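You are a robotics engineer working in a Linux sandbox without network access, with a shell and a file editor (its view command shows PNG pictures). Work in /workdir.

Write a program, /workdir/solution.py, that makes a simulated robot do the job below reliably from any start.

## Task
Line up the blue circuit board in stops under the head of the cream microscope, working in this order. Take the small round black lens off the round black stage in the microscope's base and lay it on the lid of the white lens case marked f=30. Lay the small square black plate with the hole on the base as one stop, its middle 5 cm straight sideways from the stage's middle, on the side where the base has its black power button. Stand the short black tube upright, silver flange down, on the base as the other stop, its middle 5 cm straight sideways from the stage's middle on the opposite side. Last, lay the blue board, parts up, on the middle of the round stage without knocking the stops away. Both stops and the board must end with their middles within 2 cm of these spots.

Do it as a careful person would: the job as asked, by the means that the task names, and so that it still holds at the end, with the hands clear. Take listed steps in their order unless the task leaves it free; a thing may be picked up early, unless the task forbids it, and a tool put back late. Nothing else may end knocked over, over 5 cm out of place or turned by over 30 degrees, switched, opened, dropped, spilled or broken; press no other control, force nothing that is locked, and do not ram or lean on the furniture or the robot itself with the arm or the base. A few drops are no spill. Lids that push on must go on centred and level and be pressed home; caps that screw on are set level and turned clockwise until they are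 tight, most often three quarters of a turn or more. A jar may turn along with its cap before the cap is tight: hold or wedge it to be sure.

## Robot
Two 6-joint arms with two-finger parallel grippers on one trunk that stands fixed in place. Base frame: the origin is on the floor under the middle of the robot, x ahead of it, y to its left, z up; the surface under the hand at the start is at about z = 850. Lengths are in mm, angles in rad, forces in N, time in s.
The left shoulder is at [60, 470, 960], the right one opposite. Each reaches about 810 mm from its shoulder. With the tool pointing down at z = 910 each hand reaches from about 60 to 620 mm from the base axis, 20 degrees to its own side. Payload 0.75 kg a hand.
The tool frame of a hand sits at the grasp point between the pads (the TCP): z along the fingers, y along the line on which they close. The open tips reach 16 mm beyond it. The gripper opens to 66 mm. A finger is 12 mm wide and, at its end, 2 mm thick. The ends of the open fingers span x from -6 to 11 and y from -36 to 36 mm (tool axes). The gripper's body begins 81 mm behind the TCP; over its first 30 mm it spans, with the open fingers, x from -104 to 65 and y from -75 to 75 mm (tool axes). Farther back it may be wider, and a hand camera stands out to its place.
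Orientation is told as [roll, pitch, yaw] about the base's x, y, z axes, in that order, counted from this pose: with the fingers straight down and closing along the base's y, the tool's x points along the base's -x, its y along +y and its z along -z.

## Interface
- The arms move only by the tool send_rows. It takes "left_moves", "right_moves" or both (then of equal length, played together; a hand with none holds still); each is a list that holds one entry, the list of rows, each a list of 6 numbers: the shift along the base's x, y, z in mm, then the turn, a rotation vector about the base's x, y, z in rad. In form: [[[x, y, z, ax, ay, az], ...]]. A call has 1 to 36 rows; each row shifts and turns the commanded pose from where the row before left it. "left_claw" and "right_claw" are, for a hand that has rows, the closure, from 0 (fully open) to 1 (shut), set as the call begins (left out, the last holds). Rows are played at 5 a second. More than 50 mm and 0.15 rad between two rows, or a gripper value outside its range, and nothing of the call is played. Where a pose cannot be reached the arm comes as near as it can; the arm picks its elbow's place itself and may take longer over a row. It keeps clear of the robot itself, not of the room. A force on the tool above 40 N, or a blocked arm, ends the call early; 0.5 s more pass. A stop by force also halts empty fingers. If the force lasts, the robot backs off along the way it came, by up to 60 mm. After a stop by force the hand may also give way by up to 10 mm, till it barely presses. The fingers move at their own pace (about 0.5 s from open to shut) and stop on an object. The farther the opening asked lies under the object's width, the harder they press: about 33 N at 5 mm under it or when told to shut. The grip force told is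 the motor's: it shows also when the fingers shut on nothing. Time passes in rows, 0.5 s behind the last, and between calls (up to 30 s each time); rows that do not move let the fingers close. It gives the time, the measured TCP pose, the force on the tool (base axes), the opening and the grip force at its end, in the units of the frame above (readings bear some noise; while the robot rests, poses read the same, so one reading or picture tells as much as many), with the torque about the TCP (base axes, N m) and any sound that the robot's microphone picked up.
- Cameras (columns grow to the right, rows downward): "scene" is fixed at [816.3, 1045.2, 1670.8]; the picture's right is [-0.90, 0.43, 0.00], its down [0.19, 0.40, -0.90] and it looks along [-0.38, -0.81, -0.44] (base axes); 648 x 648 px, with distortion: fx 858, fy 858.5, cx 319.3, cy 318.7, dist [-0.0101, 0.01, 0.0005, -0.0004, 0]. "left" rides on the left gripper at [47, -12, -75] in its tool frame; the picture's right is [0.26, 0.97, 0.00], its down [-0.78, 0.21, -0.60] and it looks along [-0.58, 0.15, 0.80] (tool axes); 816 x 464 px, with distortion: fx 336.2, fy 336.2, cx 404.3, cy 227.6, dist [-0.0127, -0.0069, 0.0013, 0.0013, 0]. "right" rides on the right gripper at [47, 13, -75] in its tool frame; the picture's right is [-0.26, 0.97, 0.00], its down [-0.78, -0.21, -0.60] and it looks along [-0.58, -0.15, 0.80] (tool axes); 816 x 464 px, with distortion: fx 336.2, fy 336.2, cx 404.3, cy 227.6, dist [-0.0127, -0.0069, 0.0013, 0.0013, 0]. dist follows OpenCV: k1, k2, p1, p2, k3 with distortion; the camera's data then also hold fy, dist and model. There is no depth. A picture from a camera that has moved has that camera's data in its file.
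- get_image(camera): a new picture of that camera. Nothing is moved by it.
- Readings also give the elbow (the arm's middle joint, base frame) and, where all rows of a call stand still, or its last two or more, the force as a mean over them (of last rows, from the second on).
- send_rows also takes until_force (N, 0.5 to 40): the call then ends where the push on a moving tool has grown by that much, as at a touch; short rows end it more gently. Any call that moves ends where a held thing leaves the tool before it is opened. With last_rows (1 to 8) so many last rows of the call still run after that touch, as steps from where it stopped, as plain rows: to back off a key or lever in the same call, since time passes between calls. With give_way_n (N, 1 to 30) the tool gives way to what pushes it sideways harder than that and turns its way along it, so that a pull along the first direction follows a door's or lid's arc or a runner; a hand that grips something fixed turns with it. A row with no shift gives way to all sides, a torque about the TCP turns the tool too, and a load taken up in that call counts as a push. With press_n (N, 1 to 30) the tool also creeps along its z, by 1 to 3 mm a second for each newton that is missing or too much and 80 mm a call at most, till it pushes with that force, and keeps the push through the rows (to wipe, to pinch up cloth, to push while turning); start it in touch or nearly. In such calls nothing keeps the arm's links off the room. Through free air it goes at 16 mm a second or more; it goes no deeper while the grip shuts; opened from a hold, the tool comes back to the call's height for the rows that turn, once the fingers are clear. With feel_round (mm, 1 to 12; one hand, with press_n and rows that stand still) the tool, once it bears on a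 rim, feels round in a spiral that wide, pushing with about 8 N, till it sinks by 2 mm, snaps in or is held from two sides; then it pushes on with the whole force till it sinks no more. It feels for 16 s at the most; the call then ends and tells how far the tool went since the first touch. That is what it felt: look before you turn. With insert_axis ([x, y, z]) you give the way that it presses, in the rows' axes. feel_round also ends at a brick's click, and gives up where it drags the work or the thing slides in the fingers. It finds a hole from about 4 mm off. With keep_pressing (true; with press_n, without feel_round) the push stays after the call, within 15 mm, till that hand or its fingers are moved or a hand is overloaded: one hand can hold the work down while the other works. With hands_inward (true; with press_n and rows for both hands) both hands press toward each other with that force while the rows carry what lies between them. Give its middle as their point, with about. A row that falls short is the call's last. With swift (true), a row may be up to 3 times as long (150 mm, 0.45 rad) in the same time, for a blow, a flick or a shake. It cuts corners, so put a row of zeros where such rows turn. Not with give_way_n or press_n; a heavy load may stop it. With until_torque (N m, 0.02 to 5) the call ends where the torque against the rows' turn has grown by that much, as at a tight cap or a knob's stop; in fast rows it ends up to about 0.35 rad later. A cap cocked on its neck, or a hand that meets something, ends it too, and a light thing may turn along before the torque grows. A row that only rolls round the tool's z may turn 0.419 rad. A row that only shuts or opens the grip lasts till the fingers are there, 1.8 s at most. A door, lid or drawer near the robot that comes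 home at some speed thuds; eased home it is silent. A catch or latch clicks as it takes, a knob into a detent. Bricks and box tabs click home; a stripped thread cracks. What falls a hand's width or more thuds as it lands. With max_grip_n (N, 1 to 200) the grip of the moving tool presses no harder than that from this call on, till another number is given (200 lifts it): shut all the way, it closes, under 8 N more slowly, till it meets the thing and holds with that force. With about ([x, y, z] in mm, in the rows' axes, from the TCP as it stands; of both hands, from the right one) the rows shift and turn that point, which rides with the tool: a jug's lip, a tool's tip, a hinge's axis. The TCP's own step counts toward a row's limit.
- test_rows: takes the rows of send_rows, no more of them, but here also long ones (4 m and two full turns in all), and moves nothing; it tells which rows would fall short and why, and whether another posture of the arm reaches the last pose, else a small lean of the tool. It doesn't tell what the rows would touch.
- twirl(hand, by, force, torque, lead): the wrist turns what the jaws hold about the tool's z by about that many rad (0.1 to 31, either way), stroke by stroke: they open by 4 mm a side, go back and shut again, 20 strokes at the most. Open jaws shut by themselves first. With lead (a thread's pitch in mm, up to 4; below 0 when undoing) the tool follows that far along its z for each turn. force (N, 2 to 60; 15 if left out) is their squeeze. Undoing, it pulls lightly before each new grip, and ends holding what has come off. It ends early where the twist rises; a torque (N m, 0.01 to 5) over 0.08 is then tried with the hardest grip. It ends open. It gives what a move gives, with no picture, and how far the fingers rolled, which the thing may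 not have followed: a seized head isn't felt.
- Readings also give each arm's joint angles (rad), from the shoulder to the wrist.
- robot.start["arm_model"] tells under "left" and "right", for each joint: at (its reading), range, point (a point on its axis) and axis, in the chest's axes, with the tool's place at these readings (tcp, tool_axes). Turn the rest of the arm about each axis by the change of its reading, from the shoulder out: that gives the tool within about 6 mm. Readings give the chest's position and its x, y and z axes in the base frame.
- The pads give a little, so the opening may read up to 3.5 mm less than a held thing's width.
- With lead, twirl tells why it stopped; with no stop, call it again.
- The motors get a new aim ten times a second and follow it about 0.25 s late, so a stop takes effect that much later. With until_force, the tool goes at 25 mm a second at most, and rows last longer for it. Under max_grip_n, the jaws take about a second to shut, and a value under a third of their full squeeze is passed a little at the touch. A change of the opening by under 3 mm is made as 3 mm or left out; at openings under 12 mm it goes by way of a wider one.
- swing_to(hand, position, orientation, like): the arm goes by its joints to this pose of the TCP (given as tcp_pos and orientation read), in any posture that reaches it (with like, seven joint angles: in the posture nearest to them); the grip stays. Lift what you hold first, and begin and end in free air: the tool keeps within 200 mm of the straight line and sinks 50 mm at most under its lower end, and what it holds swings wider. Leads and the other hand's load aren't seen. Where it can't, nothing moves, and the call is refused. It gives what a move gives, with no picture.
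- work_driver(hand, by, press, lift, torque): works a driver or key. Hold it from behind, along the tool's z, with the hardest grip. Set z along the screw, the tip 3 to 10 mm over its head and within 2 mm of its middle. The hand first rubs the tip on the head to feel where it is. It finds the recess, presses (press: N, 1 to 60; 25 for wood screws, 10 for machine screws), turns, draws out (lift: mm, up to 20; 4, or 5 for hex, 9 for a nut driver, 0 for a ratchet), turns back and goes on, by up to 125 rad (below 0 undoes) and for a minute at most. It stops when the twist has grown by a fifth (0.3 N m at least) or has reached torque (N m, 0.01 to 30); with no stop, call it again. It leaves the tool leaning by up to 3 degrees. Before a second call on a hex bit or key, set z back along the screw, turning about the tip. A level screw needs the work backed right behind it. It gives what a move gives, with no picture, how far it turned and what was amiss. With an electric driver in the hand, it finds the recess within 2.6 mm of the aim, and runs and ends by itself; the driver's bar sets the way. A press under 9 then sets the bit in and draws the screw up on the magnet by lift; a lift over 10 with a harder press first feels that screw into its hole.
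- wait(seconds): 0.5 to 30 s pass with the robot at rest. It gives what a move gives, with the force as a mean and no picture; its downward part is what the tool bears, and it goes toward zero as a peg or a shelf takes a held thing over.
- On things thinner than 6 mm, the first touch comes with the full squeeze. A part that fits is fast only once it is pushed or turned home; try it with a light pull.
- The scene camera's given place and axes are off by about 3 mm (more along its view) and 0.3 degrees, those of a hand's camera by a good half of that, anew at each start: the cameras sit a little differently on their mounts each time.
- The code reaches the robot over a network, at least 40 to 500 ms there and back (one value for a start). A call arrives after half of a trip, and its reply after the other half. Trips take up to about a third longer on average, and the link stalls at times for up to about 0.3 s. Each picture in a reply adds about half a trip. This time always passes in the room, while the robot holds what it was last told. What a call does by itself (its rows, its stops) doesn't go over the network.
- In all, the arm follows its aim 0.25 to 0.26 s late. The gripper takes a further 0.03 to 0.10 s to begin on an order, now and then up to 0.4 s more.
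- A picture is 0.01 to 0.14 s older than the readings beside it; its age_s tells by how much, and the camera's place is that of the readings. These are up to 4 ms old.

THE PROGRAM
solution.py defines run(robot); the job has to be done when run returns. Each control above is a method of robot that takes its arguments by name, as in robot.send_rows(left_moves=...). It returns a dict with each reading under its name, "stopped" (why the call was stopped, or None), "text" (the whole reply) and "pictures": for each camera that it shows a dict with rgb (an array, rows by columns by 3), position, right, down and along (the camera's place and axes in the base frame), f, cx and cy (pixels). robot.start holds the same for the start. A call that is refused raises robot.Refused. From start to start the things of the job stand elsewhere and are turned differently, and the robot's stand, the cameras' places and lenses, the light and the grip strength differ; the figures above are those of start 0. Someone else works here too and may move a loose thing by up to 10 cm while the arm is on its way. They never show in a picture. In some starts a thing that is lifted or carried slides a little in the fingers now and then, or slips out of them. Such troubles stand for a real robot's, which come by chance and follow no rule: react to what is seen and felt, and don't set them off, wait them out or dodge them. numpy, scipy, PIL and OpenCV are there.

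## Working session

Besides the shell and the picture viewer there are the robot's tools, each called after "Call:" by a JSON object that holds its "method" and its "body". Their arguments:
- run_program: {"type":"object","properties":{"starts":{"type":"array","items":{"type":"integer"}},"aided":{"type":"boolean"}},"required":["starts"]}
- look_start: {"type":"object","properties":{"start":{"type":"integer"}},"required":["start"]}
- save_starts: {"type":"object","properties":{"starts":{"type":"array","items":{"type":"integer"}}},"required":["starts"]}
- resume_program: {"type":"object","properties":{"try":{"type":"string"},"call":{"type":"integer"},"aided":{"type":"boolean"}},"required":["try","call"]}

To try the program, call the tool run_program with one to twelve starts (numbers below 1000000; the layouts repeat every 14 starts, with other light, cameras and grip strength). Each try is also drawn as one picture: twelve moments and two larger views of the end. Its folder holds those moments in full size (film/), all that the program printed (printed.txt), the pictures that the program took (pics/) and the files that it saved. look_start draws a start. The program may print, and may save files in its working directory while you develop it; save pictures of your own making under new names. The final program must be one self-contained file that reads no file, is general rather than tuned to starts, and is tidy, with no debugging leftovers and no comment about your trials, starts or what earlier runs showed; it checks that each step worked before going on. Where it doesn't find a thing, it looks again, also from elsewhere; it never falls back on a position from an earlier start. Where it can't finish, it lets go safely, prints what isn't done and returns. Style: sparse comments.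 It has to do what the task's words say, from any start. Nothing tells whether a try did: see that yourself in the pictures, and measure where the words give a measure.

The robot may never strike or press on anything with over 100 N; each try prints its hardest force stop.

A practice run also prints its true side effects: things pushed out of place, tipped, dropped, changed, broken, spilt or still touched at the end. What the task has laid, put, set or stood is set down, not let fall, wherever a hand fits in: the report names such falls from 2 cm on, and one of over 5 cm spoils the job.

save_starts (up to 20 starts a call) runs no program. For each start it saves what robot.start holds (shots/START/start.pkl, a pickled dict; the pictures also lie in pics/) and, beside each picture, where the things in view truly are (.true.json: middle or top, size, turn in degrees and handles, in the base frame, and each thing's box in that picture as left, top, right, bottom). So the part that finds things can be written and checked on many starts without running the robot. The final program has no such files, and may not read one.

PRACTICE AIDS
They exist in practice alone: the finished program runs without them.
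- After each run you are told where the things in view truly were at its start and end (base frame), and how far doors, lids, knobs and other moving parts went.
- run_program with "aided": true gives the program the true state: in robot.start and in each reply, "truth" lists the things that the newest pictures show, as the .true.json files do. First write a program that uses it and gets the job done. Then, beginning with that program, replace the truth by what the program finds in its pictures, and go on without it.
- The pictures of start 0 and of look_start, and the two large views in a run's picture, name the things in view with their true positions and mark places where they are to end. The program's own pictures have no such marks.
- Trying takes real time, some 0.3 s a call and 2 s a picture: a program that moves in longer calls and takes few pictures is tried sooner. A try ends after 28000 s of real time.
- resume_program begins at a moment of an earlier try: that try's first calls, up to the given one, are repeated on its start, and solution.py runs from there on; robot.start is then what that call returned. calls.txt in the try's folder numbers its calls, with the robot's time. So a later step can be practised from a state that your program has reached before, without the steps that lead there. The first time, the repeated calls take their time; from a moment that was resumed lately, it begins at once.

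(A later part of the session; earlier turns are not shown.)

```bash
cd /workdir && cat src/h_arm.py src/i_plan.py
```

```text
class Slack:
    """Learns how far each joint comes to rest from its command: sag, friction, an offset of the rows, and the rest."""

    LOAD_FRICTION = np.radians([0, 0.08, 0.06, 0, 0, 0])
    WANDER = np.radians([0.2, 0.25, 0.3, 0.35, 0.3, 0.35])

    def __init__(self):
        self.state = np.r_[np.radians([0, 0.12, 0.08, 1.5, 1.5, 0, 0.16, 0.47, 0.25, 0.1, 0.22, 0.2]), np.zeros(12)]
        self.doubt = np.diag(np.square(np.r_[np.radians([0, 0.05, 0.1, 1.5, 1.5, 0, 0.04, 0.12, 0.15, 0.06, 0.08, 0.06]),
                                             np.zeros(6), self.WANDER]))
        self.lose_offset()

    def lose_offset(self):
        self.state[12:18] = self.doubt[12:18] = self.doubt[:, 12:18] = 0
        self.doubt[12:18, 12:18] = np.diag(np.square([6, 6, 6, 0.02, 0.02, 0.02]))

    def model(self, q, way):
        p, R, _, _ = forward(np.zeros(3), q + 1e-5 * np.eye(7, 6, -1))
        J = np.c_[p[1:] - p[0], rotvec(R[1:] @ R[0].T)].T / 1e-5
        torques = weight_torques(q)
        H = np.c_[np.diag(torques), -np.diag(way), np.linalg.pinv(J), np.eye(6)]
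        return H, H @ self.state - way * self.LOAD_FRICTION * np.abs(torques)

    def expect(self, q, way):
        return self.model(q, way)[1]

    def travel(self, change):
        kept = np.r_[np.ones(18), np.exp(-np.abs(change) / 0.25 - 0.02)]
        self.state = self.state * kept
        self.doubt = self.doubt * np.outer(kept, kept) + np.diag((1 - kept ** 2) * np.r_[np.zeros(18), self.WANDER ** 2])

    def learn(self, q, way, off):
        H, expected = self.model(q, way)
        gain = self.doubt @ H.T @ np.linalg.inv(H @ self.doubt @ H.T + np.radians(0.04) ** 2 * np.eye(6))
        self.state = self.state + gain @ (off - expected)
        self.doubt = self.doubt - gain @ H @ self.doubt


def joint_line(a, b):
    return np.linspace(a, b, int(np.abs(b - a).max() / 0.03) + 2)


def paced(path, pace):
    """The path in steps of about pace mm, eased at both ends."""
    p, R, _, _ = forward(np.zeros(3), path)
    effort = np.max([norm(np.diff(p, axis=0)), 260 * norm(rotvec(R[1:] @ back(R[:-1]))),
                     260 * np.abs(np.diff(path, axis=0)).max(1)], 0)
    run = np.r_[0, np.cumsum(effort + 1e-6)]
    count = np.arange(int(run[-1] / pace) + 3)
    steps = np.minimum(1, (1 + np.minimum(count, count[::-1])) / 2.5)
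    at = np.r_[0, np.cumsum(steps)] / steps.sum() * run[-1]
    return np.stack([np.interp(at, run, joint) for joint in path.T], 1)


class Arm:
    """Moves along paths of true joint angles."""

    def __init__(self, robot, side):
        self.robot, self.side = robot, side
        self.calibration, self.slack = Calibration(side), Slack()
        self.way, self.load = np.ones(6), NOTHING
        self.read(robot.start)
        self.command = self.reading - self.slack.expect(self.reading, np.zeros(6))

    def read(self, reply):
        R = Rotation.from_euler("xyz", reply[self.side + "_orientation"]).as_matrix() @ np.diag([-1, 1, -1])
        self.reading = inverse(SHOULDER[self.side], np.array(reply[self.side + "_tcp_pos"]), R)
        self.width = reply[self.side + "_grip_width"]

    @property
    def shoulder(self):
        return self.calibration.shoulder

    @property
    def joints(self):
        return self.reading + self.calibration.correction(self.reading)

    @property
    def hand(self):
        """The opening and the load (points in tool axes) with which the hand travels."""
        return self.width if len(self.load) else OPEN, self.load

    @property
    def optics(self):
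        view = View(self.robot.start["pictures"][self.side])
        view.hide_hand(self.calibration.mount, *self.hand)
        return view

    def room(self, q):
        return np.minimum(joint_room(q), joint_room(q - self.calibration.errors[:6]) + 0.02)

    def miss(self, q):
        return forward(self.shoulder, self.joints)[0] - forward(self.shoulder, q)[0]

    def play(self, rows, **options):
        for first in range(0, len(rows), 36):
            reply = self.robot.send_rows(**{self.side + "_moves": [rows[first:first + 36]]}, **options)
            self.read(reply)
            if reply["stopped"]:
                self.slack.lose_offset()
                self.command = self.reading - self.slack.expect(self.reading, np.zeros(6))
                raise Trouble(f"the {self.side} arm was stopped: {reply['stopped']}")

    def follow(self, path, pace, touching=False):
        """Leads each joint by its sag, and by its friction in the way that it is about to turn."""
        if not np.isfinite(path).all():
            raise Trouble(f"the {self.side} arm cannot reach that far")
        path = paced(np.vstack([joint_line(self.joints, path[0]), path[1:]]), pace)
        aims = path - self.calibration.correction(path)
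        ways, farthest = [], self.reading
        for aim in aims:
            self.way = np.where((aim - farthest) * self.way < -0.001, -self.way, self.way)
            farthest = np.where((aim - farthest) * self.way > 0, aim, farthest)
            ways.append(self.way)
        self.slack.travel(np.abs(np.diff(aims, axis=0)).sum(0))
        commands = [aim - self.slack.expect(aim, way) for aim, way in zip(aims, ways[1:] + ways[-1:])]
        p, R, _, _ = forward(np.zeros(3), np.array([self.command] + commands))
        rows = []
        for row in np.c_[np.diff(p, axis=0), rotvec(R[1:] @ back(R[:-1]))]:
            parts = 1 + int(max(norm(row[:3]) / 48, norm(row[3:]) / 0.145))
            rows += [(row / parts).tolist()] * parts
        self.command = commands[-1]
        self.play(rows + [[0.0] * 6])
        if not touching:
            self.slack.learn(self.reading, self.way, self.reading - self.command)

    def settle(self, q, tolerance):
        for _ in range(4):
            if not tolerance < norm(self.miss(q) * [1, 1, 0.7]) < 15:
                break
            self.follow(q[None], 4)
        if norm(self.miss(q)) > tolerance + 4:
            raise Trouble(f"the {self.side} hand did not get to its place")

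    def grip(self, width, squeeze=200):
        self.play([[0.0] * 6] * 6, max_grip_n=squeeze, **{self.side + "_claw": 1 - width / OPEN})

    def view(self):
        view = View(self.robot.get_image(camera=self.side)["pictures"][self.side])
        if self.width > OPEN - 1 and len(self.calibration.mounts) < 5:
            place = fit_fingers(view, self.side, self.width)
            if place is not None:
                self.calibration.mounts.append(place)
        view.hide_hand(self.calibration.mount, self.width, self.load)
        view.place, view.axes = self.calibration.camera(self.reading)
        return view

    def look(self, in_the_way):
        """Takes a picture and corrects the arm's readings by it."""
        view = self.view()
        grid, stage_ray = fit_grid(view), None
        if grid is not None and norm(np.sqrt(np.diag(grid.spread)[3:])) < 0.01:
            view.axes, view.place[2] = grid.axes, grid.place[2]
        if grid is not None or self.calibration.records:
            sure, stage = best_of(locate(view, view.clear_of(in_the_way), STAGE, np.zeros(3), 30 if self.anchored else 70))
            if sure > 0.62:
                stage_ray = (stage.place - view.place) @ view.axes
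        if grid is not None or stage_ray is not None:
            self.calibration.learn(self.reading, grid, stage_ray)
        view.place, view.axes = self.calibration.camera(self.reading)
        return view

    @property
    def anchored(self):
        return sum(grid is not None and ray is not None for _, grid, ray in self.calibration.records) >= 2


# ---------------------------------------------------------------- planning

PAD = np.array([4.0, 0.0, 10.0])
TILTS = np.radians([0, 15, 30, 35, 40, 43, 46, 49, 52])
TURNS = np.radians(np.arange(0, 360, 5))
HOVERS = [(20, 55), (0, 50), (45, 45), (70, 35), (60, 20), (95, 15)]
RISE = 11.0
CARRY_HEIGHT = 22.0
CLEARANCE = 17.0


def holding_pose(thing, azimuth, tilt):
    """The hand's pose (x, y, z, azimuth, tilt) with the thing between the pads."""
    azimuth, tilt = np.broadcast_arrays(azimuth, tilt)
    R = attitude(azimuth, tilt)
    p = thing.world([thing.kind.grip_x, 0, 0]) - R @ PAD
    p[..., 2] = thing.place[2] + thing.kind.tip_gap - R[..., 2, :] @ FINGERTIP
    return np.concatenate([p, azimuth[..., None], tilt[..., None]], -1)


def shifted(pose, up, behind=0.0, way=None):
    """The pose moved up, and back against its azimuth or against the given way."""
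    pose = np.array(pose)
    pose[..., :3] += up * UP - behind * heading(pose[..., 3] if way is None else way)
    return pose


def above(pose):
    """Just clear of the pose; on the base also drawn back from under the microscope's head."""
    if pose[0] > 20 and pose[2] > 0:
        return shifted(pose, 4, 22)
    return shifted(pose, RISE, 7.0 * (pose[2] > 0), 0.0)


def joints_at(arm, pose):
    return inverse(arm.shoulder, pose[..., :3], attitude(pose[..., 3], pose[..., 4]))


def line_through(arm, *poses):
    """Poses along straight lines through the given ones; the azimuth turns along with the arm."""
    def bearing(pose):
        return np.arctan2(pose[..., 1] - arm.shoulder[1], pose[..., 0] - arm.shoulder[0])

    poses = np.array(poses)
    poses[:, 3] = wrap(poses[:, 3] - bearing(poses))
    line = np.vstack([np.linspace(a, b, int(max(norm(b[:3] - a[:3]) / 8, np.abs(b - a)[3:].max() / 0.05)) + 2)
                      for a, b in zip(poses, poses[1:])])
    line[:, 3] += bearing(line)
    return line


def route(arm, *poses):
    return joints_at(arm, line_through(arm, *poses))


class Space:
    """What an arm has to keep clear of. The fingers and their load may come down on the supports."""

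    def __init__(self, arm, obstacles, supports=()):
        self.arm, self.obstacles, self.supports = arm, list(obstacles), list(supports)

    def gaps(self, q, width, load=NOTHING):
        p, R, wrist, elbow = forward(self.arm.shoulder, q)
        balls = np.vstack([np.c_[load, np.zeros(len(load))], hand_balls(self.arm.side, width)])
        along = np.linspace(0.15, 1, 7)[:, None]
        points = np.concatenate([p[:, None] + balls[:, :3] @ back(R), wrist[:, None] + along * (elbow - wrist)[:, None]], 1)
        radii = np.r_[balls[:, 3], np.full(7, 42.0)]
        gaps = gap_to(self.obstacles, points)
        if self.supports:
            points[:, :len(load) + FINGER_BALLS, 2] += 14
            gaps = np.minimum(gaps, gap_to(self.supports, points))
        return (gaps - radii).min(1)

    def merits(self, q, width, load=NOTHING):
        """For each posture: from 0, barely possible, to 12, roomy; below 0 if impossible."""
        flat = q.reshape(-1, 6)
        stretch = np.interp(flat[:, 2] - ELBOW_BEND, [0.35, 0.55, 0.95], [0, 4, 12])
        merit = np.fmin((self.arm.room(flat) - 0.05) * 70, stretch)
        fine = merit > 0
        if fine.any():
            merit[fine] = np.minimum(merit[fine], self.gaps(flat[fine], width, load) - 2)
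        return merit.reshape(q.shape[:-1])

    def merit(self, path, width, load=NOTHING):
        return self.merits(path, width, load).min() if np.abs(np.diff(path, axis=0)).max() < 0.4 else -1.0

    def station(self, thing):
        """Merit of each tilt and azimuth (from the thing's heading) for a grip on it, signed as the wrist is rolled."""
        pose = holding_pose(thing, thing.yaw + TURNS, TILTS[:, None])
        q = joints_at(self.arm, pose)
        merit = self.merits(q, thing.kind.opening)
        fine = merit > 0
        hovers = [self.merits(joints_at(self.arm, shifted(pose[fine], up, behind)), OPEN) for behind, up in HOVERS]
        merit[fine] = np.minimum(merit[fine], np.max(hovers, 0))
        return np.where(merit > 0, merit * np.sign(q[..., 5]), 0)

    def way_in(self, pose, kind):
        """The merit of the best way for the empty hand to the pose, and the pose that it hovers at before."""
        options = []
        for n, (behind, up) in enumerate(HOVERS):
            hover = shifted(pose, up, behind)
            path = route(self.arm, hover, above(pose), pose)
            merit = min(self.merit(path, kind.opening), self.merits(path[:1], OPEN)[0])
            options.append((merit, hover, merit - 0.3 * n + 0.1 * min(self.gaps(path[:1], OPEN)[0], 25) if merit > 0 else -9))
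        return max(options, key=lambda option: option[2])[:2]

    def gates(self, pose, level):
        """Poses at carrying height from which a thing may go down to the pose, or to which it may come up."""
        up = CARRY_HEIGHT - level
        if level < -1:
            ways = [(0, None), (50, None), (50, 0.0)]
            return [shifted(pose, up, *way) for way in [(80, None), (70, 0.0)] * int(level > TABLE + 1) + ways]
        ways = (0.0, pose[3], wrap(pose[3]) / 2, 0.6, -0.6)
        return [shifted(pose, up, 70 + max(pose[0], 0), way) for way in ways]

    def way_out(self, pose, level, width, load):
        """The merit of the best way for a held thing between the pose and carrying height, and its gate."""
        options = [(self.merit(route(self.arm, pose, above(pose), gate), width, load), gate)
                   for gate in self.gates(pose, level)]
        best = max(merit for merit, _ in options)
        return next(option for option in options if option[0] >= min(best, max(best - 1, 0.1)))

    def way_across(self, a, b, width, load):
        """The merit of the best way for a held thing between two gates, and the poses that it goes through."""
        middle = (a + b) / 2
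        middle[3] = a[3] + wrap(b[3] - a[3]) / 2
        best = -np.inf, None
        for via in ([], [shifted(middle, 0, 70, 0.0)], [shifted(middle, 40, 40, 0.0)]):
            best = best_of([best, (self.merit(route(self.arm, a, *via, b), width, load) - len(via), [a, *via, b])])
            if best[0] > 10:
                break
        return best

    def low_way(self, poses, width, load):
        """The way through the poses, let down between its ends so that a thing that slips does not fall far."""
        line, drops = line_through(self.arm, *poses), np.arange(0, 70, 4.0)
        q = joints_at(self.arm, line - drops[:, None, None] * np.eye(5)[2]).reshape(-1, 6)
        gaps = Space(self.arm, self.obstacles + self.supports).gaps(np.nan_to_num(q), width, load)
        fine = ((gaps > CLEARANCE) & (self.arm.room(q) > 0.12)).reshape(len(drops), -1)
        fine[:, [0, -1]] = False
        heights = line[:, 2] - drops[np.cumprod(fine[1:], 0).sum(0)]
        run = np.r_[0, np.cumsum(norm(np.diff(line[:, :2], axis=0)))]
        line[:, 2] = np.minimum(line[:, 2], np.max(heights - 3 * np.abs(run - run[:, None]), 1))
        return route(self.arm, *line)

    def way_up(self):
        """The best path that draws the hand up and back from where it is."""
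        p, R, _, _ = forward(self.arm.shoulder, self.arm.joints)
        pose = np.r_[p, np.arctan2(R[0, 1], -R[1, 1]), 0]
        lines = [np.vstack([np.linspace(p, above(pose)[:3], 3), np.linspace(above(pose), shifted(pose, up, behind), 10)[:, :3]])
                 for behind, up in HOVERS]
        paths = [inverse(self.arm.shoulder, line, R) for line in lines]
        return max(paths, key=lambda path: self.merits(path, self.arm.width, self.arm.load)[4:].min())

    def is_free(self, path, margin, ends):
        """Whether the hand keeps the margin along the path, or near its ends about what it has there."""
        if self.arm.room(path).min() < min(0.04, self.arm.room(np.array([q for q, _ in ends])).min() - 0.01):
            return False
        p = forward(self.arm.shoulder, path)[0]
        needed = [gap - 4 + 0.2 * norm(p - forward(self.arm.shoulder, q)[0]) for q, gap in ends]
        return np.all(self.gaps(path, *self.arm.hand) >= np.minimum(np.min(needed, 0), margin))

    def transit(self, goal, margin, rng):
        """A path that is straight in the joints, or goes by way of some postures in the open."""
        start = self.arm.joints
        ends = list(zip([start, goal], self.gaps(np.array([start, goal]), *self.arm.hand)))
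        nodes = [start, goal]
        for q in (start, goal):
            p, R, _, _ = forward(self.arm.shoulder, q)
            nodes += list(inverse(self.arm.shoulder, p + [(0, 0, 70), (-70, 0, 30), (-90, 0, 90)], R))
            nodes.append(np.r_[q[0], PARKED[1:3], q[3:]])
            nodes.append(np.r_[q[0], PARKED[1:5], q[5]])
        share = rng.uniform(0, 1, (24, 1))
        nodes += list(start * share + goal * (1 - share) + rng.normal([0, -0.35, 0, 0, 0, 0], [0.3, 0.3, 0.3, 0.4, 0.4, 0.2], (24, 6)))
        nodes = np.array(nodes)
        nodes = nodes[(self.arm.room(nodes) > 0.1) | (np.arange(len(nodes)) < 2)]
        lengths, checked = norm((nodes[:, None] - nodes) * [2, 2, 1.5, 0.7, 0.7, 0.5]) + 0.2, set()
        while True:
            before = dijkstra(lengths, indices=0, return_predecessors=True)[1]
            if before[1] < 0:
                raise Trouble(f"no free way for the {self.arm.side} arm")
            chain = [1]
            while chain[0]:
                chain.insert(0, before[chain[0]])
            for i, j in zip(chain, chain[1:]):
                if (i, j) not in checked and not self.is_free(joint_line(nodes[i], nodes[j]), margin, ends):
                    lengths[i, j] = lengths[j, i] = 0
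                    break
                checked.add((i, j))
            else:
                return np.vstack([joint_line(nodes[i], nodes[j]) for i, j in zip(chain, chain[1:])])

    def vantage(self, points, weights, margin, rng):
        """The worth and the joint angles of a good posture for looking at the weighted points."""
        arm, n = self.arm, 700
        place, axes = arm.calibration.mount
        R = attitude(rng.uniform(-np.pi, np.pi, n), rng.uniform(0.15, 0.9, n))
        rays = (R @ axes @ np.c_[rng.uniform(-0.6, 0.6, n), rng.uniform(-0.55, 0.3, n), np.ones(n)][..., None])[..., 0]
        targets = points[rng.choice(len(points), n, p=weights / weights.sum())]
        cameras = targets + rays / rays[:, 2:] * rng.uniform(170, 300, (n, 1))
        q = inverse(arm.shoulder, cameras - R @ place, R)
        fine = np.nonzero(arm.room(q) > 0.2)[0]
        if len(fine):
            fine = fine[self.gaps(q[fine], *arm.hand) > margin + 5][:120]
        if not len(fine):
            return -np.inf, None
        seen = in_sight(arm.optics, cameras[fine], R[fine] @ axes, points)
        worth = seen @ weights / weights.sum() - 0.03 * np.abs(q[fine] - arm.joints).max(1)
        return worth.max(), q[fine[worth.argmax()]]


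def in_sight(optics, places, axes, points):
    """Which points each camera would show well: near, from above, and clear of the fingers and the microscope."""
    offsets = points - places[:, None]
    clear = cv2.erode(optics.free, np.ones((45, 45), np.uint8), borderValue=0)
    seen = optics.shows(optics.pixels(offsets @ axes), clear)
    seen &= (norm(offsets) < 430) & (norm(offsets[..., :2]) < -1.25 * offsets[..., 2])
    for z, solids in ((-2, [BASE]), (125, UPPER_WORKS[:1]), (165, UPPER_WORKS[1:4]), (220, UPPER_WORKS[1:4])):
        share = (z - points[:, 2]) / -offsets[..., 2]
        seen &= (share < 0) | (share > 1) | (gap_to(solids, points - share[..., None] * offsets) > 12)
    return seen


def grip_costs(kind):
    """How awkward each azimuth is, counted from the thing's heading."""
    if kind is PLATE:
        return np.where(np.abs(wrap(TURNS, np.pi / 2)) < 0.01, 0, np.inf)
    if kind is TUBE:
        return np.interp(np.degrees(np.abs(wrap(TURNS))), [30, 50, 51, 139, 140, 160, 175], [0, 5, 1e6, 1e6, 14, 5, 1])
    return np.zeros(len(TURNS))


def heading_costs(kind):
    """How unfit each heading is for a thing at its goal, counted from the goal's."""
    off = np.degrees(np.abs(wrap(TURNS, kind.period or 1e-6)))
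    if kind is PLATE:
        return 0.4 * off
    if kind is TUBE:
        return np.interp(off, [90, 150], [0, 5])
    if kind is BOARD:
        return np.where(off < 16, 0.5 * off, np.inf)
    return off


@dataclass
class Plan:
    arm: Arm
    thing: Thing
    goal: Thing
    tilt: float
    grip_turn: float
    merit: float = -1.0

    def pose(self, thing):
        return holding_pose(thing, thing.yaw + self.grip_turn, self.tilt)

    @property
    def load(self):
        pose = self.pose(self.thing)
        return (self.thing.points()[::2] - pose[:3]) @ attitude(*pose[3:])


def worths(pick, place, pick_costs, turn_costs):
    """The worth of each tilt, azimuth of picking and azimuth of placing; the wrist cannot roll over in between."""
    steps = np.arange(len(TURNS))
    a, b = np.abs(pick[:, :, None]), np.abs(place[:, None])
    worth = np.minimum(a, b) + 0.2 * (a + b) - pick_costs[..., None] - turn_costs[steps - steps[:, None]]
    return np.where(pick[:, :, None] * place[:, None] > 0, worth, -np.inf)


def rate(space, plan):
    """The least merit on the whole way of a plan."""
    kind, load = plan.thing.kind, plan.load
    merits, gates = [], []
    for thing in (plan.thing, plan.goal):
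        merit, gate = space.way_out(plan.pose(thing), thing.place[2], kind.grip_width, load)
        merits += [merit, space.way_in(plan.pose(thing), kind)[0]]
        gates.append(gate)
    return min(*merits, space.way_across(*gates, kind.grip_width, load)[0])


def direct_plan(space, thing, goal, pick_costs, turn_costs):
    """The worth and the plan of the best way to take the thing to the goal with one grip."""
    pick, place = space.station(thing), space.station(goal)
    worth = worths(pick, place, pick_costs, turn_costs) - 0.3 * np.abs(wrap(goal.yaw + TURNS - thing.yaw - TURNS[:, None]))
    best = -100, None
    for _ in range(10):
        t, i, j = np.unravel_index(worth.argmax(), worth.shape)
        if worth[t, i, j] < best[0] + 0.5:
            break
        plan = Plan(space.arm, thing, replace(goal, yaw=goal.yaw + TURNS[j] - TURNS[i]), TILTS[t], TURNS[i])
        plan.merit = rate(space, plan)
        real = worth[t, i, j] - max(min(abs(pick[t, i]), abs(place[t, j])) - plan.merit, 0)
        if plan.merit > 0 and real > best[0]:
            best = real, plan
        near = [np.abs(wrap(TURNS - TURNS[k])) < 0.1 for k in (i, j)]
        worth[t, near[0][:, None] & near[1]] = -np.inf
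    return best


def placing_plan(space, plan, goal, turn_costs):
    """The plan for a thing that is already held, led to another goal; None if the grip does not allow it."""
    kind, load = goal.kind, plan.load
    place = space.station(goal)[np.abs(TILTS - plan.tilt).argmin()]
    turns = TURNS - plan.grip_turn
    worth = np.where(place != 0, np.abs(place) - np.interp(turns, TURNS, np.minimum(turn_costs, 99), period=2 * np.pi), -99)
    worth -= np.abs(joints_at(space.arm, holding_pose(goal, goal.yaw + TURNS, plan.tilt))[:, 5] - space.arm.joints[5])
    for j in np.argsort(-np.nan_to_num(worth, nan=-99))[:12]:
        other = replace(plan, goal=replace(goal, yaw=goal.yaw + turns[j]))
        if worth[j] > -20 and space.way_out(other.pose(other.goal), goal.place[2], kind.grip_width, load)[0] > 0:
            return other
    return None


def relay_plan(spaces, thing, goal, pick_costs, spots):
    """The worth and the plan of the best way to a spot from which the thing can be taken on to its goal."""
    kind, best = thing.kind, (-100, None)
    firsts = [space for space in spaces if space.station(thing).any()]
    seconds = [(space, place) for space in spaces if (place := space.station(goal)).any()]
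    for spot in spots if firsts and seconds else ():
        stop, onward = Thing(kind, spot), np.full(len(TURNS), -np.inf)
        for space, place in seconds:
            pick = space.station(stop)
            onward = np.maximum(onward, [worths(np.roll(pick, -k, 1), place, grip_costs(kind), heading_costs(kind)).max()
                                         for k in range(len(TURNS))])
        onward = np.min([np.roll(onward, k) for k in (-1, 0, 1)], 0)
        for space in firsts:
            best = best_of([best, direct_plan(space, thing, stop, pick_costs, np.maximum(12 - onward, 0))])
        if best[0] > 8:
            break
    return best
```

```bash
cd /workdir && cat src/j_job.py; cat hook.py; cat exp3.py
```

```text
# ---------------------------------------------------------------- the job

STEPS = (LENS, PLATE, TUBE, BOARD)
STOP_OFFSET = 52.0
BUTTONS = lattice([-104], (70, -70), [-34])
TRAVEL, CARRY, APPROACH, CREEP = 30, 18, 10, 4
SURE, LIKELY, GONE = 0.72, 0.52, 0.4


class Job:
    def __init__(self, robot):
        self.robot, self.rng = robot, np.random.default_rng(0)
        self.arms, self.arm = [Arm(robot, side) for side in SIDE], None
        self.things, self.unsure, self.lost = {}, {CASE, *STEPS}, {CASE, *STEPS}
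        self.pick_costs = {kind: grip_costs(kind) + 2.0 * (TILTS[:, None] < 0.5) for kind in STEPS}
        self.button_clue = 0.0
        self.in_work = None

    # ---- what is where

    def others(self, *left_out):
        return [thing for kind, thing in self.things.items() if kind not in left_out]

    def space(self, arm, kind=None):
        """The room for moving about or, given a kind, for handling it."""
        pedestal = post(85, -200, 75, *arm.shoulder[:2])
        other = next(a for a in self.arms if a is not arm)
        p, R, wrist, elbow = forward(other.shoulder, PARKED if other is self.arm else other.joints)
        limb = np.vstack([p + hand_balls(other.side, OPEN)[:, :3] @ R.T, wrist, elbow, other.shoulder])
        fixed = UPPER_WORKS + GEAR + [pedestal, Solid(limb.min(0) - 20, limb.max(0) + 20)]
        if kind is None:
            return Space(arm, fixed + [BASE, Solid((-2000, -2000, -500), (2000, 2000, TABLE + 30))] + self.others())
        case = [self.things[CASE]] if kind is LENS and CASE in self.things else []
        return Space(arm, fixed + self.others(kind, *[thing.kind for thing in case]), FLOOR + case)

    def mask(self, view, kind, level):
        """The pixels in which a thing of this kind may show, if it stands at this level."""
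        solids = UPPER_WORKS + ([BASE] + GEAR[1:4] if level < -1 else [])
        known = self.others(kind, *self.lost, *([CASE] if level > TABLE + 1 else []))
        return view.clear_of([solid.points for solid in solids] + [thing.points() for thing in known])

    def levels(self, kind):
        """Where a thing may stand, as the middle and the reach of each place."""
        places = [(np.array([-100, 0, TABLE]), 500.0)]
        if kind is not CASE:
            places.append((np.zeros(3), 140.0))
        if kind is LENS and CASE not in self.lost:
            places.append((self.goal(LENS).place, 35.0))
        return places

    def in_view(self, view, thing, least):
        """The mask for a thing, if it is near and that share of its outline would show."""
        mask = self.mask(view, thing.kind, thing.place[2])
        shown = view.shows(outline(view, thing)[1], mask).mean()
        return mask if shown > least and norm(thing.place - view.place) < 390 else None

    def check_known(self, view):
        for kind, thing in self.things.items():
            mask = self.in_view(view, thing, 0.45)
            if mask is None or kind in self.lost:
                continue
            sure, seen = recognise(view, mask, thing)
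            still = norm(seen.place - thing.place) < 6 and abs(seen.yaw - thing.yaw) < 0.2
            if sure > (LIKELY if still else SURE):
                if kind in self.unsure or not still or sure > SURE and norm(thing.place - view.place) < 260:
                    self.note(seen)
            elif kind in self.unsure or sure < GONE and self.in_view(view, thing, 0.85) is not None:
                self.lose(kind)

    def find_lost(self, view):
        for kinds in ((CASE, BOARD), (LENS, PLATE, TUBE)):
            found = [option for kind in kinds if kind in self.lost for middle, reach in self.levels(kind)
                     for option in locate(view, self.mask(view, kind, middle[2]), kind, middle, reach)]
            for sure, thing in sorted(found, key=lambda option: -option[0]):
                supported = thing.place[2] < -1 or BASE.gap(thing.place) < 1
                if sure > SURE and thing.kind in self.lost and supported:
                    mask = self.in_view(view, thing, 0.7)
                    if mask is not None and likeness(view, view.unlike[thing.kind.colour], mask, thing) > SURE:
                        self.note(thing)

    def note(self, thing):
        self.things[thing.kind] = thing
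        self.unsure.discard(thing.kind)
        self.lost.discard(thing.kind)

    def lose(self, kind):
        self.unsure.add(kind)
        self.lost.add(kind)

    def check_button(self, view):
        """Adds up how much darker the base's front is on its left than on its right, where a button may be."""
        uv = view.project(BUTTONS[:, None] + lattice([0], (-3, 0, 3), (-3, 0, 3)))
        if in_sight(view, view.place[None], view.axes[None], BUTTONS).all():
            left, right = np.median(sample(view.shade, uv), 1)
            self.button_clue += right - left

    def look(self, doubted=()):
        """Takes a picture and brings all that is known up to date; the doubted kinds have to show anew."""
        view = self.arm.look([solid.points for solid in UPPER_WORKS] + [thing.points() for thing in self.others(LENS)])
        self.unsure.update(doubted)
        if self.arm.calibration.located:
            self.check_known(view)
            self.find_lost(view)
            self.check_button(view)
        return view

    def look_at(self, points, weights=None, arms=None):
        weights = np.ones(len(points)) if weights is None else weights
        options = []
        for arm in arms or ([self.arm] if len(self.arm.load) else self.arms):
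            worth, q = self.space(arm).vantage(points, weights, self.margin(arm), self.rng)
            options.append((worth - 0.15 * (arm is not self.arm), arm, q))
        _, arm, q = best_of(options)
        if q is None:
            raise Trouble("found no place to look from")
        if arms is None:
            self.use(arm)
        self.travel(arm, q)
        return self.look()

    def search(self, *kinds):
        """Looks for those of these kinds that are in doubt: where they should be, then farther and farther away."""
        points = lattice(np.arange(-290, 100, 30), np.arange(-420, 421, 30), [TABLE])
        points[BASE.gap(points) < 0, 2] = 0
        points = points[gap_to(GEAR + UPPER_WORKS, points) > 0]
        anywhere = np.exp(-np.square(points[:, 1] / 330) - np.square(np.maximum(points[:, 0] + 60, 0) / 90))
        unseen = np.ones(len(points))
        for n in range(16):
            missing = self.unsure.intersection(kinds)
            if not missing:
                break
            if n == 5:
                self.lost |= missing
            weights = np.zeros(len(points))
            for kind in missing:
                far = norm((points - self.things[kind].place)[:, :2]) if kind in self.things else np.inf
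                chance = (0.02 * anywhere + np.exp(-np.square(far / 90))) * unseen if kind in self.lost else 0.5 ** (far / 8)
                weights += chance / chance.sum()
            view = self.look_at(points, weights)
            unseen *= np.where(in_sight(view, view.place[None], view.axes[None], points)[0], 0.15, 1)

    # ---- getting about

    @staticmethod
    def margin(arm):
        return 25 if arm.anchored else 55

    def travel(self, arm, q):
        arm.follow(self.space(arm).transit(q, self.margin(arm), self.rng), CARRY if len(arm.load) else TRAVEL)

    def use(self, arm):
        """Parks the other arm, and has this one find the stage if it has not yet."""
        if self.arm not in (None, arm):
            self.travel(self.arm, PARKED)
        self.arm = arm
        points = np.vstack([post(STAGE_RADIUS, 0, 0).points, lattice((-220, -170), (-80, 0, 80), [TABLE])])
        for _ in range(6):
            if arm.anchored:
                return
            self.look_at(points, arms=[arm])
        raise Trouble(f"the {arm.side} hand's camera did not find the stage")

    def find_stage(self):
        """The stage's place in the base frame, from the fixed camera or else by panning the hands."""
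        region = np.arange(380, 860, 3.0), np.arange(-850, 850, 3.0)
        spots = spot_stage(View(self.robot.start["pictures"]["scene"]), *region)
        for pan in (0.0, 0.6, -0.6):
            if best_of(spots)[0] > 0.62:
                break
            for arm in self.arms:
                arm.follow(PARKED[None] + [pan, 0, 0, 0, 0, 0], CARRY)
                spots += spot_stage(arm.view(), *region)
            spots += spot_stage(View(self.robot.get_image(camera="scene")["pictures"]["scene"]), *region)
        score, stage = best_of(spots)
        if score < 0.5:
            raise Trouble("found no microscope")
        return stage

    def set_out(self):
        stage = self.find_stage()
        for arm in self.arms:
            arm.calibration = Calibration(arm.side, stage)
        self.arms.sort(key=lambda arm: norm(arm.shoulder))
        for arm in self.arms[::-1]:
            self.travel(arm, PARKED)

    def withdraw(self):
        """Frees the hand from the work; what it still holds is set down first."""
        arm, kind = self.arm, self.in_work
        if kind is None:
            return
        if len(arm.load):
            self.lower(kind)
        self.unsure.add(kind)
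        arm.grip(kind.opening)
        self.in_work = None
        arm.follow(self.space(arm, kind).way_up(), APPROACH)

    # ---- moving a thing

    @property
    def button_side(self):
        return -1.0 if self.button_clue < -0.5 else 1.0

    def goal(self, kind):
        if kind is LENS:
            return Thing(LENS, self.things[CASE].place + CASE.height * UP)
        if kind is BOARD:
            return Thing(BOARD, np.zeros(3), np.pi)
        side = self.button_side if kind is PLATE else -self.button_side
        return Thing(kind, np.array([0, side * STOP_OFFSET, 0]), side * np.pi / 2)

    def in_place(self, kind):
        """Whether it was last seen at its goal; a stop also has to leave room for the board."""
        if kind not in self.things or self.lost & {kind, CASE if kind is LENS else kind}:
            return False
        place = self.things[kind].place
        return norm(place - self.goal(kind).place) < 12 and (kind in (LENS, BOARD) or abs(place[1]) > STOP_OFFSET - 6)

    def free_spots(self, kind, near):
        spots = lattice((-160, -200, -240), np.arange(-240, 241, 60), [TABLE])
        spots = spots[gap_to(self.others(kind) + [BASE], spots + 5 * UP) > 55]
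        return spots[np.argsort(norm(spots - near))][:10]

    def plan(self, kind):
        """The best way to move the thing; a grip like one that was tried before counts less."""
        thing, goal, costs = self.things[kind], self.goal(kind), self.pick_costs[kind]
        spaces = [self.space(arm, kind) for arm in self.arms]
        options = [direct_plan(space, thing, goal, costs, heading_costs(kind)) for space in spaces]
        worth, plan = max(options, key=lambda pair: pair[0] + 3 * (pair[1] is not None and pair[1].arm is self.arm))
        if plan is None or plan.merit < 2:
            spots = self.free_spots(kind, (thing.place + goal.place) / 2)
            other_worth, other = relay_plan(spaces, thing, goal, costs, spots)
            if other is not None and other_worth > worth + 4:
                plan = other
        if plan is None:
            raise Trouble(f"found no way to move the {kind.name}")
        costs += 2 * (np.abs(TILTS - plan.tilt) < 0.1)[:, None] * (np.abs(wrap(TURNS - plan.grip_turn)) < 0.3)
        return plan

    def confirm(self, plan):
        """Looks at the thing again; tells whether the plan still holds for what the picture shows."""
        kind = plan.thing.kind
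        self.look({kind})
        seen = self.things[kind]
        turn = wrap(seen.yaw - plan.thing.yaw, kind.period or 1e-6)
        if kind in self.lost or norm(seen.place - plan.thing.place) > 10 or abs(turn) > 0.2:
            return False
        plan.thing = replace(seen, yaw=plan.thing.yaw + turn)
        return rate(self.space(plan.arm, kind), plan) > 0

    def pick(self, plan):
        arm, kind = plan.arm, plan.thing.kind
        pose = plan.pose(plan.thing)
        way = route(arm, self.space(arm, kind).way_in(pose, kind)[1], above(pose))
        self.in_work = kind
        arm.grip(kind.opening)
        arm.follow(way, APPROACH)
        arm.settle(way[-1], 2.5)
        if not self.confirm(plan):
            raise Trouble(f"the {kind.name} is not where it was")
        pose = plan.pose(plan.thing)
        arm.follow(route(arm, above(pose), shifted(pose, 3)), CREEP)
        arm.follow(route(arm, shifted(pose, 3), pose), CREEP)
        arm.settle(joints_at(arm, pose), 1.3)
        arm.grip(0, kind.squeeze)
        if arm.width > kind.grip_width + 2:
            arm.follow(route(arm, pose, shifted(pose, 2)), CREEP, touching=True)
            arm.grip(0, kind.squeeze)
        if not -6 < arm.width - kind.grip_width < 4:
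            raise Trouble(f"the fingers did not close on the {kind.name}")
        arm.load = plan.load
        del self.things[kind]

    def holds(self):
        """Whether the thing is still in the grip; if not, it is sought below the hand."""
        arm, kind = self.arm, self.in_work
        if len(arm.load) and arm.width < kind.grip_width - 6:
            arm.load, self.things[kind] = NOTHING, self.below_hand(kind)
            self.lose(kind)
        return len(arm.load) > 0

    def below_hand(self, kind):
        p = forward(self.arm.shoulder, self.arm.joints)[0] * [1, 1, 0]
        return Thing(kind, p + TABLE * UP * (BASE.gap(p) > 0))

    def lower(self, kind):
        arm = self.arm
        p, R, _, _ = forward(arm.shoulder, arm.joints)
        self.things[kind] = self.below_hand(kind)
        drop = (p + arm.load @ R.T)[:, 2].min() - self.things[kind].place[2]
        arm.load = NOTHING
        arm.follow(inverse(arm.shoulder, np.linspace(p, p - drop * UP, 12), R), CREEP, touching=True)

    def carry(self, plan, from_rest):
        """Takes the held thing to the pose from which it goes down to its goal."""
        arm, kind, load = plan.arm, plan.thing.kind, plan.load
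        space, start, end = self.space(arm, kind), plan.pose(plan.thing), plan.pose(plan.goal)
        gate = space.way_out(end, plan.goal.place[2], kind.grip_width, load)[1]
        if not from_rest:
            if forward(arm.shoulder, arm.joints)[0][2] < self.below_hand(kind).place[2] + 30:
                arm.follow(space.way_up(), APPROACH)
            self.travel(arm, joints_at(arm, gate))
            return gate
        first = space.way_out(start, plan.thing.place[2], kind.grip_width, load)[1]
        poses = space.way_across(first, gate, kind.grip_width, load)[1]
        poses = [above(start)] * plan.thing.on_table + poses + [above(end)] * plan.goal.on_table
        arm.follow(route(arm, start, above(start), poses[0]), APPROACH)
        arm.follow(space.low_way(poses, kind.grip_width, load), CARRY)
        return poses[-1]

    def put_down(self, plan, gate):
        arm, kind, pose = plan.arm, plan.thing.kind, plan.pose(plan.goal)
        way = route(arm, gate, above(pose))
        arm.follow(way, APPROACH)
        arm.settle(way[-1], 1.5)
        self.look()
        if not self.holds():
            raise Trouble(f"the {kind.name} has left the grip")
        arm.follow(route(arm, above(pose), shifted(pose, 4), pose), CREEP, touching=True)
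        arm.load, self.things[kind] = NOTHING, plan.goal
        arm.grip(kind.grip_width + 7)
        arm.follow(route(arm, pose, shifted(pose, 4)), CREEP)
        arm.grip(kind.opening)
        arm.follow(route(arm, shifted(pose, 4), above(pose), self.space(arm, kind).way_in(pose, kind)[1]), APPROACH)
        self.in_work = None
        arm.grip(OPEN)
        self.look({kind})

    def deliver(self, plan):
        """Brings the held thing to its goal or, if that fails, to a free spot."""
        kind, space = plan.thing.kind, self.space(plan.arm, plan.thing.kind)
        for attempt in range(6):
            try:
                gate = self.carry(plan, attempt == 0)
                onto_case = kind is LENS and not plan.goal.on_table
                self.look({CASE} if onto_case else ())
                if onto_case and (CASE in self.unsure or norm(self.goal(LENS).place - plan.goal.place) > 10):
                    self.search(CASE)
                    space = self.space(plan.arm, kind)
                    plan = placing_plan(space, plan, self.goal(LENS), heading_costs(LENS)) or self.parking_plan(space, plan)
                    continue
                if onto_case:
                    plan.goal = replace(plan.goal, place=self.goal(LENS).place)
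                return self.put_down(plan, gate)
            except Trouble as trouble:
                if not len(plan.arm.load):
                    raise
                plan.arm.grip(0, kind.squeeze)
                if not self.holds():
                    raise
                print(f"Trying again: {trouble}")
                if attempt >= 3:
                    plan = self.parking_plan(space, plan)

    def parking_plan(self, space, plan):
        kind = plan.thing.kind
        for spot in self.free_spots(kind, self.below_hand(kind).place):
            if other := placing_plan(space, plan, Thing(kind, spot), np.zeros(len(TURNS))):
                return other
        raise Trouble(f"found no place to set the {kind.name} down")

    def move(self, kind):
        plan = self.plan(kind)
        self.use(plan.arm)
        hover = self.space(plan.arm, kind).way_in(plan.pose(plan.thing), kind)[1]
        self.travel(plan.arm, joints_at(plan.arm, hover))
        if self.confirm(plan):
            self.pick(plan)
            self.deliver(plan)

    # ---- the steps in their order

    def undone(self):
        return [kind for kind in STEPS if not self.in_place(kind)]

    def work(self):
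        """Does the first step that is not done, again and again, and ends when a last look finds all in place."""
        inspected = False
        for _ in range(24):
            try:
                if self.arm is None:
                    self.set_out()
                self.withdraw()
                if self.arm.width < OPEN - 1:
                    self.arm.grip(OPEN)
                self.use(self.arm)
                self.search(CASE, *STEPS)
                if self.undone():
                    inspected, kind = False, self.undone()[0]
                    if self.unsure & {kind, CASE if kind is LENS else kind}:
                        print(f"Did not find all that is needed to move the {kind.name}.")
                        return
                    self.move(kind)
                elif inspected:
                    return
                else:
                    inspected, self.unsure = True, {CASE, *STEPS}
            except (Trouble, ValueError, cv2.error, self.robot.Refused) as trouble:
                print(f"Trying again: {trouble}")

    def leave(self):
        if self.arm is not None:
            self.withdraw()
            if self.arm.width < OPEN - 1:
                self.arm.grip(OPEN)
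            self.travel(self.arm, PARKED)


def run(robot):
    job = Job(robot)
    for part in (job.work, job.leave):
        try:
            part()
        except (Trouble, ValueError, cv2.error, robot.Refused) as trouble:
            print(f"Stopped: {trouble}")
    for kind in STEPS:
        if kind in job.undone():
            print(f"Not done: the {kind.name} is not in its place.")
        elif kind in job.unsure:
            print(f"Not checked: the {kind.name} was set in its place but did not show there.")
    if not job.undone():
        print("The lens is on its case and the board lies between the stops.")


# ======== development hook
import pickle, time, traceback
np.set_printoptions(precision=1, suppress=True, linewidth=200)
NAME = {LENS: 'mounted lens', CASE: 'lens case', PLATE: 'cage plate', TUBE: 'post holder', BOARD: 'photodiode board'}
LOG, TRUE, EV = [], {}, []
CHEAT = False
FIRST = 0
def note(*a): EV.append(' '.join(map(str, a)))
def true_thing(k):
    t = TRUE.get(NAME[k])
    if t is None or 'microscope stage' not in TRUE: return None
    y = np.radians(t['yaw']); p = np.r_[t['centre'][:2], t['foot_top_z'][0]] - np.array(TRUE['microscope stage']['top'])
    return Thing(k, p - 4.5 * heading(y) * (k is TUBE), y)
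class Spy:
    def __init__(s, r): s.r = r; s.start = r.start; s.Refused = r.Refused; s.n = FIRST; s.t = 0; s.see(r.start)
    def see(s, o):
        s.fresh = [t['name'] for t in o.get('truth') or []]
        for t in o.get('truth') or []: TRUE[t['name']] = t
    def __getattr__(s, n):
        def f(**k):
            o = getattr(s.r, n)(**k); s.n += 1; s.last = o; s.t = o.get('time', s.t)
            if n == 'get_image': s.see(o); s.pic = o['pictures']
            if o.get('stopped'): note('STOP', s.n, o['stopped'], o['text'][-300:].replace(chr(10), ' ') if 0 else '')
            return o
        return f
def wrapm(cls, name, after=None, before=None):
    g = getattr(cls, name)
    def f(*a, **k):
        if before: before(*a, **k)
        r = g(*a, **k)
        return after(r, *a, **k) if after else r
    setattr(cls, name, f)
def a_look(v, arm, *a):
    rec = arm.calibration.records; R = arm.robot
    new = bool(rec) and rec[-1][0] is arm.reading
    note(' look', len(LOG), 'call', R.n, arm.side[0], 'cam', v.place.round(), 'grid' * (new and rec[-1][1] is not None), 'stage' * (new and rec[-1][2] is not None), 'w', arm.width)
    pic = dict(R.pic[arm.side]); pic['rgb'] = cv2.imencode('.png', pic['rgb'], [cv2.IMWRITE_PNG_COMPRESSION, 1])[1]
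    LOG.append(dict(pic=pic, place=v.place.copy(), axes=v.axes.copy(), side=arm.side, width=arm.width, mount=arm.calibration.mount, reading=arm.reading, load=arm.load, joints=arm.joints, shoulder=arm.shoulder,
                    truth={n: TRUE[n] for n in R.fresh}, stage=TRUE.get('microscope stage'), call=R.n))
    return v
wrapm(Arm, 'look', a_look)
def err(t):
    tt = true_thing(t.kind)
    return (t.place - tt.place, round(np.degrees(wrap(t.yaw - tt.yaw, t.kind.period or 1e-6)))) if tt else (np.zeros(3), 0)
def a_note(r, job, t):
    e, y = err(t); bad = norm(e) > 4 or abs(y) > 12
    SEEN.append(f"{t.kind.name[-4:]}{'!!' if bad else ''}" + (f" {t.place.round()} e{e} y{y}" if bad else f"{norm(e):.1f}"))
SEEN = []
wrapm(Job, 'note', a_note)
def a_jlook(v, job, doubted=()):
    if CHEAT and job.arm.calibration.located:
        for k in NAME:
            tt = true_thing(k)
            if tt is None or NAME[k] not in job.robot.fresh or (k is job.in_work and len(job.arm.load)): continue
            if TRUE[NAME[k]].get('tilt', 0) > 10: SEEN.append(f'{k.name} TILTED'); continue
            t = job.things.get(k)
            if k in job.unsure:
                if k in doubted: SEEN.append(f'CHEAT miss {k.name}'); job.things[k] = tt if t is None else replace(tt, yaw=t.yaw + wrap(tt.yaw - t.yaw, k.period or 1e-6)); job.unsure.discard(k); job.lost.discard(k)
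            elif norm(t.place - tt.place) > 6 and any(s.startswith(k.name[-4:] + '!!') for s in SEEN): job.things[k] = tt
            elif k.period and abs(wrap(t.yaw - tt.yaw, k.period)) > .2: job.things[k] = replace(t, yaw=t.yaw + wrap(tt.yaw - t.yaw, k.period))
    EV[-1] += ' | ' + ' '.join(SEEN) + ' | unsure ' + ','.join(k.name[-4:] + '?' * (k in job.lost) for k in job.unsure) + ' btn%.1f' % job.button_clue; SEEN.clear()
    return v
wrapm(Job, 'look', a_jlook)
def a_follow(r, arm, path, pace, touching=False):
    o = arm.robot.last; q = np.array(path)[-1]
    note('  go', arm.robot.n, 't%.0f' % arm.robot.t, 'pace', pace, 'miss', arm.miss(q), np.degrees(arm.joints - q), 'F', np.array(o[arm.side + '_contact_force']).round(), 'bend %.2f' % (q[2] - ELBOW_BEND), 'w', arm.width)
wrapm(Arm, 'follow', a_follow)
wrapm(Arm, 'grip', lambda r, arm, w, *a: note('  grip', arm.robot.n, w, '->', arm.width, arm.robot.last[arm.side + '_gripper_force']))
def a_plan(p, job, kind):
    note('PLAN', kind.name, p.arm.side, 'm%.1f' % p.merit, 'tilt %.0f az %.0f>%.0f' % tuple(np.degrees([p.tilt, wrap(p.thing.yaw + p.grip_turn), wrap(p.goal.yaw + p.grip_turn)])), p.thing.place, '>', p.goal.place)
    return p
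wrapm(Job, 'plan', a_plan)
_init = Trouble.__init__
def t_init(s, *a): note('TROUBLE', *a); _init(s, *a)
Trouble.__init__ = t_init
STATE = None
class Saver(pickle.Pickler):
    def persistent_id(s, o): return 'robot' if isinstance(o, Spy) else o.name if isinstance(o, Kind) else 'class ' + o.__name__ if isinstance(o, type) and globals().get(o.__name__) is o and o.__module__ == Job.__module__ else None
    def reducer_override(s, o): return (object.__new__, (type(o),), o.__dict__) if type(o).__module__ == Job.__module__ and not isinstance(o, type) and not callable(o) else NotImplemented
def save_state(job, *a):
    try: Saver(open(f'state_{job.robot.n}.pkl', 'wb')).dump(job.__dict__)
    except Exception as e: note('nosave', e)
def restore(r, job, robot):
    if STATE:
        import base64, io
        class L(pickle.Unpickler):
            def persistent_load(s, i): return robot if i == 'robot' else globals()[i[6:]] if i.startswith('class ') else next(k for k in globals().values() if isinstance(k, Kind) and k.name == i)
        job.__dict__.update(L(io.BytesIO(base64.b64decode(STATE))).load())
wrapm(Job, 'move', before=save_state)
wrapm(Job, 'withdraw', before=lambda job: job.in_work and save_state(job))
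wrapm(Job, '__init__', restore)
_run = run
def run(robot):
    spy = Spy(robot)
    if STATE:
        spy.start = dict(robot.start); spy.start['pictures'] = {c: robot.get_image(camera=c)['pictures'][c] for c in ('left', 'right', 'scene')}; spy.last = spy.start
    t0 = time.process_time()
    try: _run(spy)
    except Exception: note(traceback.format_exc()); print(traceback.format_exc()[-700:])
    open('events.txt', 'w').write('\n'.join(EV) + '\n'); pickle.dump(LOG, open('looks.pkl', 'wb'))
    print('calls', spy.n, 'looks', len(LOG), 't %.0f cpu %.0f' % (spy.t, time.process_time() - t0), 'miss', sum('CHEAT' in e for e in EV), 'bad', sum('!!' in e for e in EV))

# ======== experiment: put the lens deep under the head, forget it, then do the job
_work = Job.work
def work(job):
    job.set_out(); job.use(job.arm); job.search(CASE, *STEPS)
    S = tuple(TRUE['microscope stage']['top'][:2]); home = job.things[LENS]
    spot = {(550, -300): (74, -4), (550, 100): (53, -66), (600, -250): (67, 22), (700, -550): (54, -12)}[S]
    job.goal = lambda k: Thing(LENS, np.r_[spot, 0.])
    deliver = job.deliver
    job.deliver = lambda plan: job.put_down(plan, job.carry(plan, True))
    try: job.move(LENS)
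    except Trouble as t: print('setup', t)
    del job.goal, job.deliver
    print('lens at', true_thing(LENS).place)
    job.travel(job.arm, PARKED); job.things[LENS] = home; job.lose(LENS)
    _work(job)
Job.work = work
```

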